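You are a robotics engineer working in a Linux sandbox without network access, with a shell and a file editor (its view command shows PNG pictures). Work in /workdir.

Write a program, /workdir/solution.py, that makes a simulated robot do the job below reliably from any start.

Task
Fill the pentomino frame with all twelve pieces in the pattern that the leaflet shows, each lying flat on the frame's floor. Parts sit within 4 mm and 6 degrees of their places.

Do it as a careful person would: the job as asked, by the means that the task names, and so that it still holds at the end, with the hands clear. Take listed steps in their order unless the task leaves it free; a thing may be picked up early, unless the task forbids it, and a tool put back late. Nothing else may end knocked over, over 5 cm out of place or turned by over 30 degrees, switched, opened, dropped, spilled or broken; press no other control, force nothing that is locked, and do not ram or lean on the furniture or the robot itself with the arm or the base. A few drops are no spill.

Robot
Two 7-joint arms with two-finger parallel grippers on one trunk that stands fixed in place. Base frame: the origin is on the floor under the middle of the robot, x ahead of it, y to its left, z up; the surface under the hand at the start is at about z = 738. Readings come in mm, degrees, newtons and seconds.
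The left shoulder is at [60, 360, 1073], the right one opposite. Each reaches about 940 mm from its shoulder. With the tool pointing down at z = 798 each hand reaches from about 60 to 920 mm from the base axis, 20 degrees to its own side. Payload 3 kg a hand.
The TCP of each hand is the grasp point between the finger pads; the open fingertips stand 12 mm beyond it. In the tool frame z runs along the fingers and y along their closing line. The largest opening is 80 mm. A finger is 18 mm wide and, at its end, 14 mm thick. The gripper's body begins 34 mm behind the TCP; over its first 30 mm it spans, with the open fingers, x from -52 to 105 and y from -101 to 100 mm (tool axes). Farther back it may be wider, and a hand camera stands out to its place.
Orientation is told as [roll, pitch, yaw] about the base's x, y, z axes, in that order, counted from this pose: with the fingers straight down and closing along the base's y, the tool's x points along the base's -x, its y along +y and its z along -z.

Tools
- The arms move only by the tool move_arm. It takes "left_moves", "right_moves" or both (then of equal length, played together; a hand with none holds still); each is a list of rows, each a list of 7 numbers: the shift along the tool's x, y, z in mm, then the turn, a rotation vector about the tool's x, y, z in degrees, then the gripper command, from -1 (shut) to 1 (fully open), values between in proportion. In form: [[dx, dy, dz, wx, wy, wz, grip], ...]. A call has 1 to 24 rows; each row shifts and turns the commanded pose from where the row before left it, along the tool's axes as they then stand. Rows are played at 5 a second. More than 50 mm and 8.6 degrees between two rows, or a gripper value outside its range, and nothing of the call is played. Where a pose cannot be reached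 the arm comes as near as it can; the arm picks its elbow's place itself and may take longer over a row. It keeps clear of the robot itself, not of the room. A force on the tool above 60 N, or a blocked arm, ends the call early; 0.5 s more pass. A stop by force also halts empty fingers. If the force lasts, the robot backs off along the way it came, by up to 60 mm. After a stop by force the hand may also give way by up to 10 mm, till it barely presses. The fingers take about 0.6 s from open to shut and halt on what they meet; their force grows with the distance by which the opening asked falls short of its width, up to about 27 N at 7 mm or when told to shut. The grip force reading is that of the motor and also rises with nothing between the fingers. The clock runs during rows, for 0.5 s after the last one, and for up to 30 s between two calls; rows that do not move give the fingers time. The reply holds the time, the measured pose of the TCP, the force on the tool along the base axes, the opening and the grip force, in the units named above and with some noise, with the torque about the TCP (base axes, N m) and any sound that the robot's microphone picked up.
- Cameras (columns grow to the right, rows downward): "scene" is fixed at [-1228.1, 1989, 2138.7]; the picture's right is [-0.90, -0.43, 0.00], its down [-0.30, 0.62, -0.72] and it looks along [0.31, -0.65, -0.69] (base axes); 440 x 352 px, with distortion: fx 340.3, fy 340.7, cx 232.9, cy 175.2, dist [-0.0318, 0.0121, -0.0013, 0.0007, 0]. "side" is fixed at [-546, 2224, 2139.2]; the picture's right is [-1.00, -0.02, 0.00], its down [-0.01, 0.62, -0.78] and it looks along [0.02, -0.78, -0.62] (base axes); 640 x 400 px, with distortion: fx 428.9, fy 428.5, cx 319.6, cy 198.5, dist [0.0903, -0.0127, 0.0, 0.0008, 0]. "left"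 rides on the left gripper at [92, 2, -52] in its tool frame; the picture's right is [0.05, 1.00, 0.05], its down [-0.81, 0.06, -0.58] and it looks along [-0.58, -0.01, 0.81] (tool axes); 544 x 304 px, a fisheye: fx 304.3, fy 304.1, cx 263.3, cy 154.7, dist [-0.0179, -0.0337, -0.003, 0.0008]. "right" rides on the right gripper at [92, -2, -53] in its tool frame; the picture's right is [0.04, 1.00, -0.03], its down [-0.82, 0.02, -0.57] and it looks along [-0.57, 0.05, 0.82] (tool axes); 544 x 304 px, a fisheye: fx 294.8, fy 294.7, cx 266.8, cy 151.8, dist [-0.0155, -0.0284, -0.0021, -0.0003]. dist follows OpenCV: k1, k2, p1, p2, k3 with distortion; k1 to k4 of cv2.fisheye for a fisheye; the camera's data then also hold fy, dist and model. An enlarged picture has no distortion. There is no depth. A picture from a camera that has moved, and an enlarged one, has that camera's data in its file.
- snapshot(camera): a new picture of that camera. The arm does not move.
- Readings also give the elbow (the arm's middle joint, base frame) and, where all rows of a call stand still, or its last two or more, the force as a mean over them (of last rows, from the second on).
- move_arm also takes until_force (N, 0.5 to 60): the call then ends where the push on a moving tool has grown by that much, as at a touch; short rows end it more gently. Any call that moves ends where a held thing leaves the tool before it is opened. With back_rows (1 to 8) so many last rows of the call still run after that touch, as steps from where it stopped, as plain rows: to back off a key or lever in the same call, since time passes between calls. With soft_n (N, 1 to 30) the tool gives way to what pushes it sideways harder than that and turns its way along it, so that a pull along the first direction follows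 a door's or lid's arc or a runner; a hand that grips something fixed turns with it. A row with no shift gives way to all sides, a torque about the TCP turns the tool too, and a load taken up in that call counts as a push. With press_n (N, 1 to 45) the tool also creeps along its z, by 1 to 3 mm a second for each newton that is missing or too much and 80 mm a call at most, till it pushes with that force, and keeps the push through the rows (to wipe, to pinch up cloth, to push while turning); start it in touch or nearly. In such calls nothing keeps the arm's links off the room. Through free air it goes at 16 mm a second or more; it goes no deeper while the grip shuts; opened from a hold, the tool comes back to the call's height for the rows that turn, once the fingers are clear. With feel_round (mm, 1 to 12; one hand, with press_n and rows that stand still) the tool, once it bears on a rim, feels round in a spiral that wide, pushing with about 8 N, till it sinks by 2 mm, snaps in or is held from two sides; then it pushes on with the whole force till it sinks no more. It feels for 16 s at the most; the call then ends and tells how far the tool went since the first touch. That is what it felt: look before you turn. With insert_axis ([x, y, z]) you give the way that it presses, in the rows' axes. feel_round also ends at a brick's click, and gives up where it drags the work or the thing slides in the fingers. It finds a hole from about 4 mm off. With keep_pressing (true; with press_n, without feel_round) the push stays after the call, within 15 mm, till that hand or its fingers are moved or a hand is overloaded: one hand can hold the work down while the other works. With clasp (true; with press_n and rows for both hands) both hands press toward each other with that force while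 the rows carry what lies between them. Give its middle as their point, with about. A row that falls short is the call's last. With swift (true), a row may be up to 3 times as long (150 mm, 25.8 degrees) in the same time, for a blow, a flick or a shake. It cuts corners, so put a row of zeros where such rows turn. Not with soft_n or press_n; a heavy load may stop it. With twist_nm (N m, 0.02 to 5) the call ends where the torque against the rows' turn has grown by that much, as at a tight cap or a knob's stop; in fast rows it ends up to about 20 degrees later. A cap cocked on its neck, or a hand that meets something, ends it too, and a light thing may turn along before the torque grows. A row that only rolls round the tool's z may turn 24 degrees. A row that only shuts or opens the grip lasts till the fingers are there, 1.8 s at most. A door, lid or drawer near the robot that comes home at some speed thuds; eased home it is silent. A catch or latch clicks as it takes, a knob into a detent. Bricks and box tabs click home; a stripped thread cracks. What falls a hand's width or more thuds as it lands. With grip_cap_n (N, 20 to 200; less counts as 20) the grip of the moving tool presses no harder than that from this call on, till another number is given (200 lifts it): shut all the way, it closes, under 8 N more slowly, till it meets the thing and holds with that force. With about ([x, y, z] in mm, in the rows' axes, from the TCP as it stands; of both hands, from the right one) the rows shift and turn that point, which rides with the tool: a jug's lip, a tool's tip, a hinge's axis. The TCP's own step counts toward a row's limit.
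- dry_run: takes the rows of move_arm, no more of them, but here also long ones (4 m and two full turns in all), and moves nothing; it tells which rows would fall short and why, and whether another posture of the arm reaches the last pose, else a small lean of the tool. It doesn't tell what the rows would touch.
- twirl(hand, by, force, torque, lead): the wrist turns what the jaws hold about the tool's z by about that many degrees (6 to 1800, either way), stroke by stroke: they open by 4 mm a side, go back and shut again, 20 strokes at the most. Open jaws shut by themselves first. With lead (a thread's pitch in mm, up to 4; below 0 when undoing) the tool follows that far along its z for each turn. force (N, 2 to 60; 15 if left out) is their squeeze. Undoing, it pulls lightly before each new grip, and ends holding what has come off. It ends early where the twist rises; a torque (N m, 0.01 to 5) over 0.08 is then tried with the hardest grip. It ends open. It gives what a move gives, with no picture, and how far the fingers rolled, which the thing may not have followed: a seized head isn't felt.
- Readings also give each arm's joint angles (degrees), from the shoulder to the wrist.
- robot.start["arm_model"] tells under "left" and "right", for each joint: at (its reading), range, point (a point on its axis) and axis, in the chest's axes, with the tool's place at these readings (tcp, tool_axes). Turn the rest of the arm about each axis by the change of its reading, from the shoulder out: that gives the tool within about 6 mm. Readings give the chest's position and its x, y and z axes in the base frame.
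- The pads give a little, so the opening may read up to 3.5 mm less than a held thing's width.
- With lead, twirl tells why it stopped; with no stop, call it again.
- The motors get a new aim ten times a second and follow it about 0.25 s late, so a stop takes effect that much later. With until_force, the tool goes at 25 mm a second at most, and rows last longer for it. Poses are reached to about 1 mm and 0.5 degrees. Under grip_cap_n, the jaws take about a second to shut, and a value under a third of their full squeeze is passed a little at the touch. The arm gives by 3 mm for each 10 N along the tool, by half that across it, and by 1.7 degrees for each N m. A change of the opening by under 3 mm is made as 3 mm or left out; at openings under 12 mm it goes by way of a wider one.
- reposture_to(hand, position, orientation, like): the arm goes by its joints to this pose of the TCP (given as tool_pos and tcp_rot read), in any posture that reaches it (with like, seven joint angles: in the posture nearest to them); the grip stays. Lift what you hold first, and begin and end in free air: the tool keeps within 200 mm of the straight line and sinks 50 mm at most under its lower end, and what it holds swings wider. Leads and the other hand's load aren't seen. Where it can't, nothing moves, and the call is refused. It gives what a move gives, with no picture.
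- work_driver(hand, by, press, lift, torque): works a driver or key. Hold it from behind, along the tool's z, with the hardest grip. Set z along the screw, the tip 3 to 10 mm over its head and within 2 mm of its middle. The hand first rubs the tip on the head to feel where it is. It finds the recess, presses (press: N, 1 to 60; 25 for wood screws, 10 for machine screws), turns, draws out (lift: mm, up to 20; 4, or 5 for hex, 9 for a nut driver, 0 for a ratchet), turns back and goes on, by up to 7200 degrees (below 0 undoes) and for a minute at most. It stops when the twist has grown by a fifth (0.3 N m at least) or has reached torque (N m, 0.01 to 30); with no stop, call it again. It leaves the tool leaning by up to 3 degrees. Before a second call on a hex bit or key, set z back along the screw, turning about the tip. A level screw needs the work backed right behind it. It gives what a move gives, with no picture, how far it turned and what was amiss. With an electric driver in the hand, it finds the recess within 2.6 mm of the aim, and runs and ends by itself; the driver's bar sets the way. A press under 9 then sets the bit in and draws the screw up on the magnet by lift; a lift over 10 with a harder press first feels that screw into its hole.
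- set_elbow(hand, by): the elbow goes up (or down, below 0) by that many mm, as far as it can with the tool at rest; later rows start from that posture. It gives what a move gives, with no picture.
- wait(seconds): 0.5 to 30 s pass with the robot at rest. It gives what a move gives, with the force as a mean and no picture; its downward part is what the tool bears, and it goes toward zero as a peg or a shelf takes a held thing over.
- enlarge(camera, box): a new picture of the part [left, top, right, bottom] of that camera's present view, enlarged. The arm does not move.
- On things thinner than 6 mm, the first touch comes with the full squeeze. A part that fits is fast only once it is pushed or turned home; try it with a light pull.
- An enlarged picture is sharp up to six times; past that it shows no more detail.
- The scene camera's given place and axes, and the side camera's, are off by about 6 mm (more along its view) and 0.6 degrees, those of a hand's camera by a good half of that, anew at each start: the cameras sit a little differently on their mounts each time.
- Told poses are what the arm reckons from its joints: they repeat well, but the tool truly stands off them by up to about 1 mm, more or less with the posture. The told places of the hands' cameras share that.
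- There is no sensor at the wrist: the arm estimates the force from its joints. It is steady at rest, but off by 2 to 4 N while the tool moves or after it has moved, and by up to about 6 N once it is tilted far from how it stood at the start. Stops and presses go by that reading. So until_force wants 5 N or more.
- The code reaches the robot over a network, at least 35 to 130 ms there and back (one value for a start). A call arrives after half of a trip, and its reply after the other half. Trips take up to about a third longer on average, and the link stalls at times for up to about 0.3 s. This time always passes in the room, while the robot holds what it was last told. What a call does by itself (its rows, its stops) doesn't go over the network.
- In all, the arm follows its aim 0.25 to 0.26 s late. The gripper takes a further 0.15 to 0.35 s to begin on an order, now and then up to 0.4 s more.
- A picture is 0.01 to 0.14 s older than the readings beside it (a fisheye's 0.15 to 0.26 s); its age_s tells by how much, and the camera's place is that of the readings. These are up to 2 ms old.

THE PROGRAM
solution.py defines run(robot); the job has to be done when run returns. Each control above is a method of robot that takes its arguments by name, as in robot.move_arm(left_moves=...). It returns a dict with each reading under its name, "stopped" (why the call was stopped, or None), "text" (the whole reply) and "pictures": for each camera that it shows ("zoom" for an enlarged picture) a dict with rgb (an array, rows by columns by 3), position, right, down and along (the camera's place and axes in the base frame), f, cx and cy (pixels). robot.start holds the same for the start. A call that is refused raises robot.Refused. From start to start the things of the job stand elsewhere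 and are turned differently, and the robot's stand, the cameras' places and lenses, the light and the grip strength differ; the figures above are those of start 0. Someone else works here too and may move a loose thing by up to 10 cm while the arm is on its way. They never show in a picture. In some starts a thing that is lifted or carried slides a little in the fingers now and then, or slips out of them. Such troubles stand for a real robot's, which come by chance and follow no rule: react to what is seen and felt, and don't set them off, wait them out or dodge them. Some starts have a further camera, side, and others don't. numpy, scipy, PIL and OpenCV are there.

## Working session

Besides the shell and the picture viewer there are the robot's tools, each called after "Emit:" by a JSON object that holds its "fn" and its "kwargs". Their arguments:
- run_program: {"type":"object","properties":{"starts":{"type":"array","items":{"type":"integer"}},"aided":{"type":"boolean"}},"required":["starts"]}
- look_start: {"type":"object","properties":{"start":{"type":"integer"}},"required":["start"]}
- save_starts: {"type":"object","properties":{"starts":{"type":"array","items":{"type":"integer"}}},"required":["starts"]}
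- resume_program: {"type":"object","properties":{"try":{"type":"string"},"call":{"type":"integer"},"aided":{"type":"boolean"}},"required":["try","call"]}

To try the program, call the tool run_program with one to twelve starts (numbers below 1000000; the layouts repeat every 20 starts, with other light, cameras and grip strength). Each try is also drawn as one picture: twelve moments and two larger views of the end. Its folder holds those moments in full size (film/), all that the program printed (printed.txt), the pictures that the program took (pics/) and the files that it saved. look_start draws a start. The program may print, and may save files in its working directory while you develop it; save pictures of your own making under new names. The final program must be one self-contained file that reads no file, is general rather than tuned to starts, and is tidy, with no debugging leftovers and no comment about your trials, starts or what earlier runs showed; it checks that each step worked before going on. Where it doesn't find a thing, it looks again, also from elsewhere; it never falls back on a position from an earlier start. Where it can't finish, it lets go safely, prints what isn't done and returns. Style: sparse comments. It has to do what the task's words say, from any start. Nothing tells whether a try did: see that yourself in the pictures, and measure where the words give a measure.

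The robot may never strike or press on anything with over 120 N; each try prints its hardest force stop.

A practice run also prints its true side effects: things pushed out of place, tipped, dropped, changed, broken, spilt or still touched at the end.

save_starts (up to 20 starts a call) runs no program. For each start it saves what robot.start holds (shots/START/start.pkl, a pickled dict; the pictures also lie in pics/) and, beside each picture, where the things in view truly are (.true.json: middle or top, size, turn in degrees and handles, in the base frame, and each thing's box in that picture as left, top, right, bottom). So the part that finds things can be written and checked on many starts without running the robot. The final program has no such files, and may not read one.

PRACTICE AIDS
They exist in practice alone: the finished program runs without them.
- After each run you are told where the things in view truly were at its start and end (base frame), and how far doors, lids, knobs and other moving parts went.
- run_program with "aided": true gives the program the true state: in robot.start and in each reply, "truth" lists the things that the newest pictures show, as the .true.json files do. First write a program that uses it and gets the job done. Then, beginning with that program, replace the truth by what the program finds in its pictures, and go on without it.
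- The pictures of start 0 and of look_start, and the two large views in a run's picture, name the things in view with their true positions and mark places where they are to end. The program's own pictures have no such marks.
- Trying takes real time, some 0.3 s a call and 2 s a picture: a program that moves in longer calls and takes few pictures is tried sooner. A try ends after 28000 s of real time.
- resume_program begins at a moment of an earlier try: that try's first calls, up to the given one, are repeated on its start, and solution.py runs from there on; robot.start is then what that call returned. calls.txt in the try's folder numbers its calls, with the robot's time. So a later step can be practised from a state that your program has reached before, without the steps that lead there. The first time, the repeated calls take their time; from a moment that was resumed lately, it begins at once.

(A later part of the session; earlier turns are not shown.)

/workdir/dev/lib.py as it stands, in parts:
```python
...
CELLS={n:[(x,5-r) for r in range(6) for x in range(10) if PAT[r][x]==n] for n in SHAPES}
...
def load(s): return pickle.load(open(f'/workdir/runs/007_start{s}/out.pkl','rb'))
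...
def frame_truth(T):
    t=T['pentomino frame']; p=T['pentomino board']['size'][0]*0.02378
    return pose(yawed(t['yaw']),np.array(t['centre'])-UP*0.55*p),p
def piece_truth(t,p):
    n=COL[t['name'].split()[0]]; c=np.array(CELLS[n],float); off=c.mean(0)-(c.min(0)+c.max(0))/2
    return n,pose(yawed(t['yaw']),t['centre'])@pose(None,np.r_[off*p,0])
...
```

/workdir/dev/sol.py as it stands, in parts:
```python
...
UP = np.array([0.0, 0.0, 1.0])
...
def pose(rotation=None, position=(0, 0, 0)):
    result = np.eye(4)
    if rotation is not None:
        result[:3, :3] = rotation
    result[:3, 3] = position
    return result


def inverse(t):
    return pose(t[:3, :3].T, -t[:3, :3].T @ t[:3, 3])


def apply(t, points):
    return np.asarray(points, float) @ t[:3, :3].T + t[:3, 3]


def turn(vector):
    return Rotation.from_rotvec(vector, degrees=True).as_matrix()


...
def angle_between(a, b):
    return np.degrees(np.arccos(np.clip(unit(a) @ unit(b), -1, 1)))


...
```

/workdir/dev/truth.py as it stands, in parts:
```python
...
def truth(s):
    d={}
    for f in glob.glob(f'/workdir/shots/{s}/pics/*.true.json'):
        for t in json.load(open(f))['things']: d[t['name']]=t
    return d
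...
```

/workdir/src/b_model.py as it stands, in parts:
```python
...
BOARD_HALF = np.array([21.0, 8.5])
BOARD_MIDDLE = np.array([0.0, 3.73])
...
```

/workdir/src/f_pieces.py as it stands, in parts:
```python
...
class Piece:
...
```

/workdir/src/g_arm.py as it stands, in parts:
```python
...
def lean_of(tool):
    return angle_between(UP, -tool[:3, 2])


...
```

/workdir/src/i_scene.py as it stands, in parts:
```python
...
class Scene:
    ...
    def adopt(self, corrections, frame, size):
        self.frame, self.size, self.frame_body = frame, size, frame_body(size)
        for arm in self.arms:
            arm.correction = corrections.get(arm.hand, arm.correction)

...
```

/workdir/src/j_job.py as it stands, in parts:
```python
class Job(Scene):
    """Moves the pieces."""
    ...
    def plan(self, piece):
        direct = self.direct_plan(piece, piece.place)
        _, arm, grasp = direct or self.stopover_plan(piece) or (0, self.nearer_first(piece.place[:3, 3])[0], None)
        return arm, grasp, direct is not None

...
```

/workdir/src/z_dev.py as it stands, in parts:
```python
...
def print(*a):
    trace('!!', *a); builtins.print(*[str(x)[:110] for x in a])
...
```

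View /workdir/runs/008_start0/film.png

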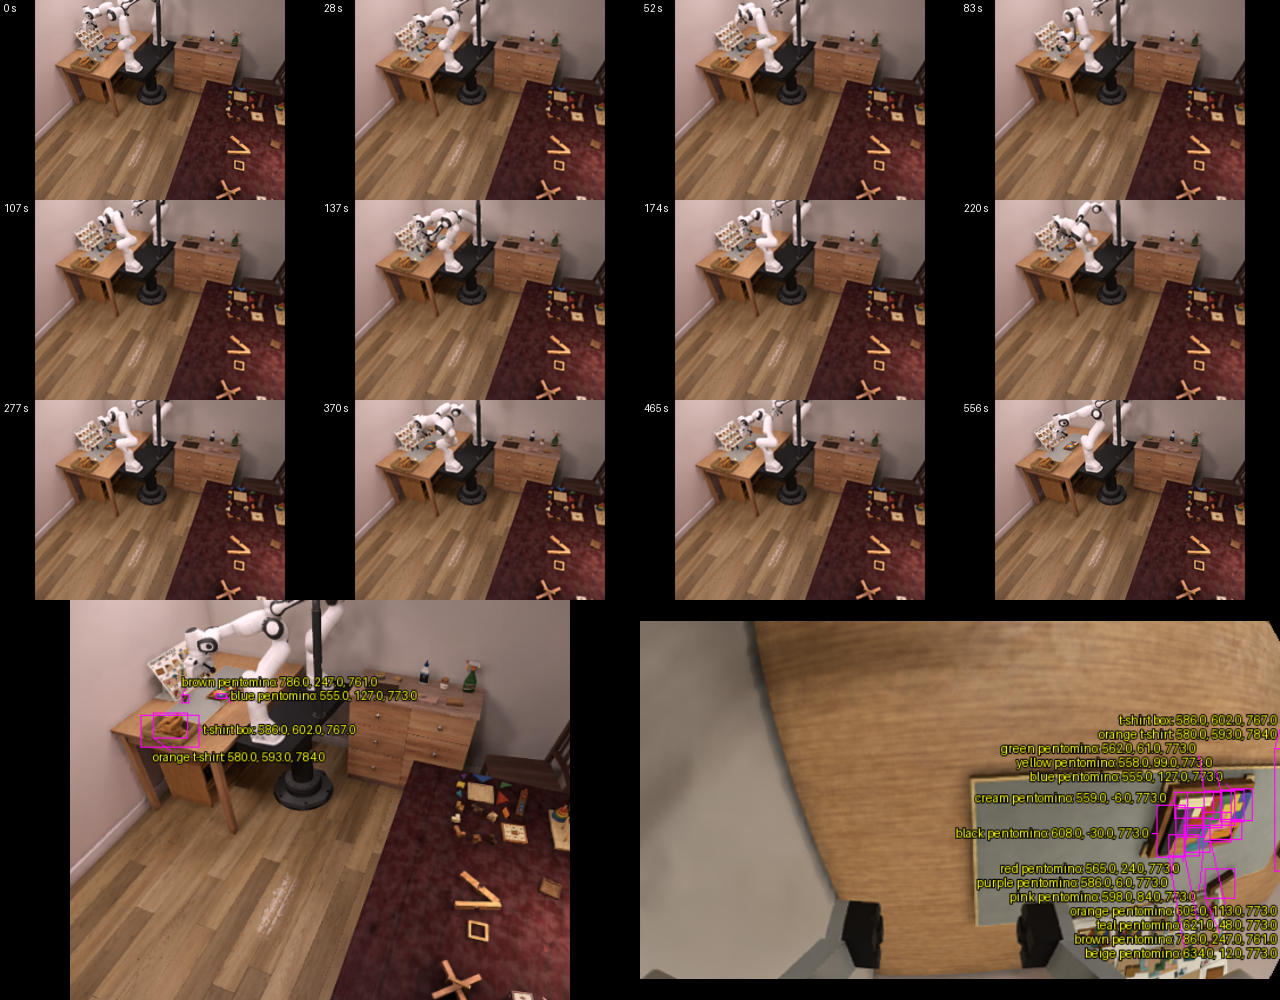

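```bash
cd /workdir && ls runs/008_start0/pics | head -80 | tr '\n' ' '; cat dev/lib.py; cat dev/truth.py
```

```text
000_left.json 000_left.png 000_right.json 000_right.png 000_scene.json 000_scene.png 000_side.json 000_side.png 003_zoom.json 003_zoom.png 006_zoom.json 006_zoom.png 008_zoom.json 008_zoom.png 012_zoom.json 012_zoom.png 015_zoom.json 015_zoom.png 022_zoom.json 022_zoom.png 025_zoom.json 025_zoom.png 029_zoom.json 029_zoom.png 032_zoom.json 032_zoom.png 038_zoom.json 038_zoom.png 039_zoom.json 039_zoom.png 041_zoom.json 041_zoom.png 044_zoom.json 044_zoom.png 048_zoom.json 048_zoom.png 050_zoom.json 050_zoom.png 054_zoom.json 054_zoom.png 056_zoom.json 056_zoom.png 059_zoom.json 059_zoom.png 061_zoom.json 061_zoom.png 064_zoom.json 064_zoom.png 072_zoom.json 072_zoom.png 073_zoom.json 073_zoom.png 076_zoom.json 076_zoom.png 077_zoom.json 077_zoom.png 082_zoom.json 082_zoom.png 087_zoom.json 087_zoom.png 088_zoom.json 088_zoom.png 092_zoom.json 092_zoom.png 100_zoom.json 100_zoom.png 101_zoom.json 101_zoom.png 103_zoom.json 103_zoom.png 105_zoom.json 105_zoom.png 118_zoom.json 118_zoom.png 127_zoom.json 127_zoom.png 128_zoom.json 128_zoom.png 130_zoom.json 130_zoom.png import glob,pickle,sys,time,json
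_src=''.join(open(f).read() for f in sorted(glob.glob('/workdir/src/[a-y]_*.py')))
open('/workdir/dev/sol.py','w').write(_src)
sys.path.insert(0,'/workdir/dev')
import sol
from sol import *
np.set_printoptions(precision=2,suppress=True,linewidth=170)
PAT=["LLLLTTTPPI","LNNNFTPPPI","NNFFFTVVVI","UUXFZZWWVI","UXXXZWWYVI","UUXZZWYYYY"]
CELLS={n:[(x,5-r) for r in range(6) for x in range(10) if PAT[r][x]==n] for n in SHAPES}
COL=dict(brown='L',orange='N',blue='U',yellow='X',pink='F',teal='T',green='Z',beige='P',purple='V',red='W',black='I',cream='Y')
STARTS=[101,202,304,407,512,614,717,819]
def load(s): return pickle.load(open(f'/workdir/runs/007_start{s}/out.pkl','rb'))
def mkview(o,c=np.eye(4)): return View(o['pic'],o['T'],o['width'],c)
def alltruth(O): return {t['name']:t for o in O for t in o['truth']}
def frame_truth(T):
    t=T['pentomino frame']; p=T['pentomino board']['size'][0]*0.02378
    return pose(yawed(t['yaw']),np.array(t['centre'])-UP*0.55*p),p
def piece_truth(t,p):
    n=COL[t['name'].split()[0]]; c=np.array(CELLS[n],float); off=c.mean(0)-(c.min(0)+c.max(0))/2
    return n,pose(yawed(t['yaw']),t['centre'])@pose(None,np.r_[off*p,0])
def draw(view,items,k=2,others=()):
    im=cv2.resize(np.clip(view.rgb*1.3,0,255).astype(np.uint8),None,fx=k,fy=k,interpolation=cv2.INTER_CUBIC)
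    for body,place in items:
        pts,seen,a,b=body.edges_seen(apply(inverse(place),view.eye)); W=apply(place,pts); seen&=view.shows(W,others)
        for q in (view.project(W[seen])+.5)*k-.5: cv2.circle(im,(int(q[0]*16),int(q[1]*16)),14,(0,255,0),-1,cv2.LINE_AA,4)
    return im[::-1,::-1]
def save(ims,cols=3,size=None,name='/workdir/dev/o.png'):
    if size: ims=[cv2.resize(i,(size,size),interpolation=cv2.INTER_AREA) for i in ims]
    ims=list(ims)
    while len(ims)%cols: ims.append(ims[0]*0)
    cv2.imwrite(name,np.vstack([np.hstack(ims[i:i+cols]) for i in range(0,len(ims),cols)])[:,:,::-1])
import json,glob,pickle
def truth(s):
    d={}
    for f in glob.glob(f'/workdir/shots/{s}/pics/*.true.json'):
        for t in json.load(open(f))['things']: d[t['name']]=t
    return d
if __name__=='__main__':
  for s in range(20):
    d=truth(s)
    st=pickle.load(open(f'/workdir/shots/{s}/start.pkl','rb'))
    print('==',s,st['left_tool_pos'],st['right_tool_pos'])
    for n in sorted(d):
        t=d[n]
        print('  ',n.replace(' pentomino',''),*[int(x) for x in t['centre']],'|',*[int(x) for x in t.get('size',[])],'| y',t.get('yaw'),'t',t.get('tilt'),t.get('foot_top_z') if (t.get('tilt') or 'frame' in n) else '',{k:v for k,v in t.items() if k not in('name','centre','size','yaw','tilt','foot_top_z','box','corners','own_corners')} or '')
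```

```bash
cd /workdir/dev && python3 -c "
from truth import *
d=truth(0)
for n in ['brown pentomino','red pentomino','pentomino frame','pentomino board']: print(d[n])
print([ (n,d[n]) for n in d if 'leaf' in n or 'box' in n])
print(list(d))
for s in range(40): print(s,sum('pentomino' in n for n in truth(s)), any('leaf' in n for n in truth(s)),end='; ')
"; grep -n "down stopped" ../runs/008_start0/log.txt | cut -c165-
```

```text
{'name': 'brown pentomino', 'centre': [786.0, 247.0, 761.0], 'size': [76.0, 38.0, 19.0], 'yaw': 121.0, 'tilt': 0, 'foot_top_z': [752.0, 771.0], 'box': [193, 122, 242, 165]}
{'name': 'red pentomino', 'centre': [580.0, -363.0, 758.0], 'size': [57.0, 57.0, 19.0], 'yaw': 27.0, 'tilt': 17, 'foot_top_z': [738.0, 778.0], 'box': [-40, 36, -19, 71]}
{'name': 'pentomino frame', 'centre': [591.0, 54.0, 762.0], 'size': [215.0, 139.0, 21.0], 'yaw': -84.0, 'tilt': 0, 'foot_top_z': [752.0, 773.0], 'box': [16, -42, 176, 87]}
{'name': 'pentomino board', 'centre': [662.0, 62.0, 749.0], 'size': [804.0, 325.0, 22.0], 'yaw': -84.0, 'tilt': 0, 'foot_top_z': [738.0, 760.0], 'box': [-45, -63, 408, 157]}
[('t-shirt box', {'name': 't-shirt box', 'centre': [586.0, 602.0, 767.0], 'size': [304.0, 178.0, 58.0], 'yaw': -174.0, 'tilt': 0, 'foot_top_z': [738.0, 796.0], 'box': [363, -91, 559, 150]})]
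['blue pentomino', 'yellow pentomino', 'green pentomino', 'red pentomino', 'cream pentomino', 'purple pentomino', 'black pentomino', 'pink pentomino', 'orange pentomino', 'teal pentomino', 'brown pentomino', 'beige pentomino', 'pentomino frame', 'orange t-shirt', 'pentomino board', 't-shirt box']
0 14 False; 1 13 False; 2 14 False; 3 13 False; 4 14 False; 5 14 False; 6 14 False; 7 14 False; 8 14 False; 9 14 False; 10 14 False; 11 14 False; 12 13 False; 13 14 False; 14 14 False; 15 14 False; 16 14 False; 17 14 False; 18 14 False; 19 14 False; 20 14 False; 21 14 False; 22 15 True; 23 14 False; 24 14 False; 25 14 False; 26 14 False; 27 14 False; 28 14 False; 29 15 True; 30 15 True; 31 14 False; 32 14 False; 33 14 False; 34 14 False; 35 14 False; 36 14 False; 37 14 False; 38 14 False; 39 14 False; tool got [2.44 -0.16 15.58 0.15 0.01 0.38]
 tool got [1.75 -0.80 16.27 0.01 -0.11 -0.62]
```

```bash
cd /workdir/dev && python3 -c "
import pickle,numpy as np
st,C=pickle.load(open('../runs/008_start0/rec.pkl','rb'))
for n,h in ((13,'right'),(14,'right'),(15,'right'),(26,'left'),(27,'left'),(86,'right'),(87,'right'),(88,'right'),(89,'right'),(90,'right'),(91,'right'),(108,'left'),(109,'left'),(110,'left'),(132,'right'),(133,'right'),(291,'left'),(292,'left'),(293,'left'),(314,'left'),(315,'left'),(316,'left'),(387,'left'),(388,'left'),(389,'left')):
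    nm,k,r=C[n-1]
    if nm=='move_arm': print(n,r['t'],r[h+'_tool_pos'],r[h+'_tcp_rot'],r[h+'_force'],r[h+'_torque'],r[h+'_width'],r[h+'_grasp_force'],len(k.get(h+'_moves',[])))
"

```

```text
13 21.2 [590.5, 53.6, 788.1] [0.1, -0.1, 6.3] [1.5, 0.4, -0.1] [-0.07, 0.07, 0.29] 19.5 0.0 4
14 23.7 [590.3, 53.4, 775.3] [0.1, 0.0, 6.3] [1.6, -0.3, 1.8] [0.1, 0.09, 0.21] 19.5 0.1 12
15 24.6 [590.4, 53.5, 823.6] [0.1, 0.0, 6.2] [2.4, 0.6, -0.2] [0.05, 0.2, 0.17] 19.5 0.0 2
26 46.1 [591.6, 53.7, 788.9] [0.0, 0.0, 5.9] [0.5, 0.0, 1.5] [0.06, 0.07, 0.01] 19.7 0.1 4
27 48.6 [591.2, 53.8, 775.4] [0.0, 0.0, 5.9] [1.6, 0.0, 2.7] [0.03, 0.19, 0.07] 19.7 0.1 11
86 130.4 [554.4, 133.4, 807.3] [0.0, -0.2, 96.4] [1.4, 0.0, 0.5] [-0.02, 0.13, 0.16] 56.1 27.2 4
87 131.9 [554.3, 133.2, 803.1] [-0.1, -0.1, 96.3] [-0.3, 1.0, 0.5] [-0.08, -0.1, 0.2] 56.1 27.5 5
88 133.2 [554.8, 133.6, 829.1] [-0.1, -0.1, 96.3] [1.6, -0.3, -0.8] [0.05, 0.07, 0.07] 56.1 27.1 4
89 136.8 [525.6, 235.0, 802.3] [0.3, 0.1, 6.1] [1.6, 0.1, 0.5] [-0.07, -0.01, 0.23] 56.1 26.9 14
90 138.8 [525.5, 235.1, 776.2] [0.2, 0.2, 5.6] [0.9, -0.2, 0.8] [0.04, 0.04, 0.14] 56.1 27.1 7
91 139.9 [525.5, 235.1, 776.3] [0.2, 0.2, 5.6] [0.8, -0.2, 0.6] [0.05, 0.04, 0.13] 66.1 0.0 1
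108 165.3 [555.6, 124.6, 809.5] [0.0, 0.1, -84.0] [-0.2, 0.1, 2.4] [-0.12, -0.06, 0.18] 56.1 27.8 4
109 166.8 [555.3, 124.4, 796.1] [0.0, 0.1, -84.0] [1.3, -0.7, 2.0] [0.1, 0.18, 0.05] 56.1 26.9 5
110 168.0 [555.2, 126.6, 795.9] [0.0, 0.1, -84.0] [0.7, 0.8, 1.0] [-0.16, 0.09, 0.04] 56.1 26.8 3
132 198.6 [560.4, 72.8, 794.6] [-0.2, 0.1, 96.1] [1.8, 0.3, 1.0] [-0.05, -0.03, 0.16] 17.5 26.6 6
133 200.1 [560.2, 75.1, 789.3] [0.3, 0.0, 95.8] [1.5, 0.0, 1.4] [-0.04, 0.12, 0.12] 17.5 26.7 5
291 421.8 [560.8, 30.6, 808.7] [0.1, 0.1, -174.5] [1.5, -0.9, 2.3] [0.0, 0.24, 0.12] 37.0 26.6 4
292 423.1 [560.7, 30.0, 804.9] [0.1, 0.0, -174.5] [2.4, -0.2, 1.6] [0.02, 0.34, 0.06] 37.0 26.5 5
293 424.5 [560.5, 31.0, 829.8] [0.1, 0.1, -174.5] [1.2, -1.3, -0.2] [0.06, 0.22, 0.05] 37.0 27.3 4
314 454.5 [561.2, 29.9, 808.8] [0.1, 0.1, -174.6] [0.2, 0.6, 1.2] [-0.02, 0.08, 0.04] 37.0 26.8 4
315 456.1 [561.0, 29.8, 795.3] [0.1, 0.1, -174.6] [1.4, -0.4, 1.4] [0.13, 0.13, 0.2] 37.0 26.5 5
316 457.0 [561.5, 31.4, 795.0] [0.1, 0.1, -174.0] [1.9, -1.5, 1.3] [0.27, 0.24, 0.11] 37.0 26.5 2
387 544.0 [557.6, 1.1, 809.6] [0.0, -0.1, -84.5] [0.5, -1.0, 1.8] [0.1, 0.13, 0.16] 36.8 27.1 4
388 545.5 [557.1, 0.5, 796.4] [0.0, -0.1, -84.5] [-1.1, -0.3, 1.2] [0.08, -0.05, 0.22] 36.8 27.0 5
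389 546.4 [557.2, 0.5, 796.4] [0.0, 0.0, -84.0] [-0.6, 0.0, 1.3] [0.08, 0.0, 0.11] 36.8 27.2 2
```

```bash
cd /workdir/dev && cat > plan.py <<'E'
from lib import *
from truth import truth
sol.trace=lambda *a,**k:None
ORDER='LNUXFTZPVWIY'
class FR:
    def __init__(s,n): s.start=pickle.load(open(f'/workdir/shots/{n}/start.pkl','rb'))
def mkjob(s):
    T={**truth((s+20)%40),**truth(s)}
    job=Job(FR(s)); F,p=frame_truth(T); job.adopt({},F,p); job.leaflet=(-290,290)
    job.pieces=[Piece(n,CELLS[n],np.zeros(3),p) for n in ORDER]; P={q.name:q for q in job.pieces}
    for nm,t in T.items():
        if nm.endswith(' pentomino'):
            n,X=piece_truth(t,p)
            if t['tilt']>1:
                loc=apply(inverse(F),X[:3,3])[:2]/p-BOARD_MIDDLE; k=(np.abs(loc)-BOARD_HALF).argmax()
                out=F[:3,k]*np.sign(loc[k]); sg=1 if t['foot_top_z'][0]<F[2,3]-6 else -1
                R=turn(np.cross(UP,out)*sg*t['tilt']); X=pose(R@X[:3,:3],t['centre']+R@(X[:3,3]-t['centre']))
            P[n].place=X
    return job
if __name__=='__main__':
  for s in map(int,sys.argv[1:]):
    job=mkjob(s); out=[]; t0=time.time()
    for q in job.pieces:
        if q.place is None: out.append(q.name+'?'); continue
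        arm,g,direct=job.plan(q)
        if not direct:
            u=apply(inverse(job.frame),q.place[:3,3])
            out.append('%s%s(u%.0f v%.0f t%.0f d%.0f%s)'%('' if g else 'FAIL ',q.name,u[0],u[1],angle_between(q.place[:3,2],UP),min(np.linalg.norm((q.place[:3,3]-a.shoulder)[:2]) for a in job.arms),' lean%.0f'%lean_of(q.place@g.on_piece) if g else ''))
        q.seat=q.home; q.place=job.frame@q.home
    print(s,*out,'%.0fs'%(time.time()-t0),flush=True)
E
python3 plan.py 0 1 2 3 4 5 6 7 8 9 > p1.txt & python3 plan.py 10 11 12 13 14 15 16 17 18 19 > p2.txt; wait; cat p1.txt p2.txt
```

```text
0 FAIL L(u-164 v211 t0 d734) W(u411 v-59 t17 d515 lean30) 1s
1 0s
2 N(u-188 v177 t0 d806 lean10) F(u414 v47 t18 d577 lean14) FAIL I(u-27 v227 t0 d862) 1s
3 P(u-279 v155 t0 d793 lean10) W(u-141 v167 t0 d807 lean10) 1s
4 Z(u-142 v197 t0 d861 lean32) 1s
5 0s
6 0s
7 0s
8 0s
9 V(u-134 v167 t0 d827 lean10) 1s
10 0s
11 U(u-51 v196 t0 d846 lean32) Z(u-211 v186 t0 d829 lean20) 1s
12 X(u-233 v204 t0 d856 lean45) I(u-41 v154 t0 d809 lean20) 1s
13 FAIL I(u-53 v212 t0 d808) 1s
14 Z(u-159 v174 t0 d837 lean20) 1s
15 L(u-156 v198 t0 d792 lean20) F(u410 v119 t20 d701 lean31) FAIL I(u-46 v175 t0 d815) 1s
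16 T(u200 v210 t0 d803 lean20) V(u-3 v188 t0 d840 lean20) 1s
17 F(u411 v56 t21 d574 lean29) Z(u-184 v181 t0 d845 lean20) I(u-77 v158 t0 d828 lean20) 1s
18 F(u404 v119 t19 d672 lean27) T(u-164 v192 t0 d735 lean0) 2s
19 0s
```

```bash
cd /workdir/dev && cat > pic.py <<'E'
import sys,pickle,cv2,numpy as np,glob
st,C=pickle.load(open(glob.glob('/workdir/runs/'+sys.argv[1])[0]+'/rec.pkl','rb'))
ims=[]
for n in map(int,sys.argv[2:]):
    while not C[n-1][2].get('pictures'): n-=1
    p=list(C[n-1][2]['pictures'].values())[0]
    im=cv2.resize(np.asarray(p['rgb'])[::-1,::-1,::-1].copy(),(420,420),interpolation=cv2.INTER_AREA)
    cv2.putText(im,str(n),(5,20),0,.6,(0,255,255),2); ims.append(im)
c=min(3,len(ims))
while len(ims)%c: ims.append(ims[0]*0)
cv2.imwrite('/workdir/dev/o.png',np.vstack([np.hstack(ims[i:i+c]) for i in range(0,len(ims),c)]))
E
python3 pic.py 008_start0 59 62 61 85 84 127
```

```text
(no output)
```

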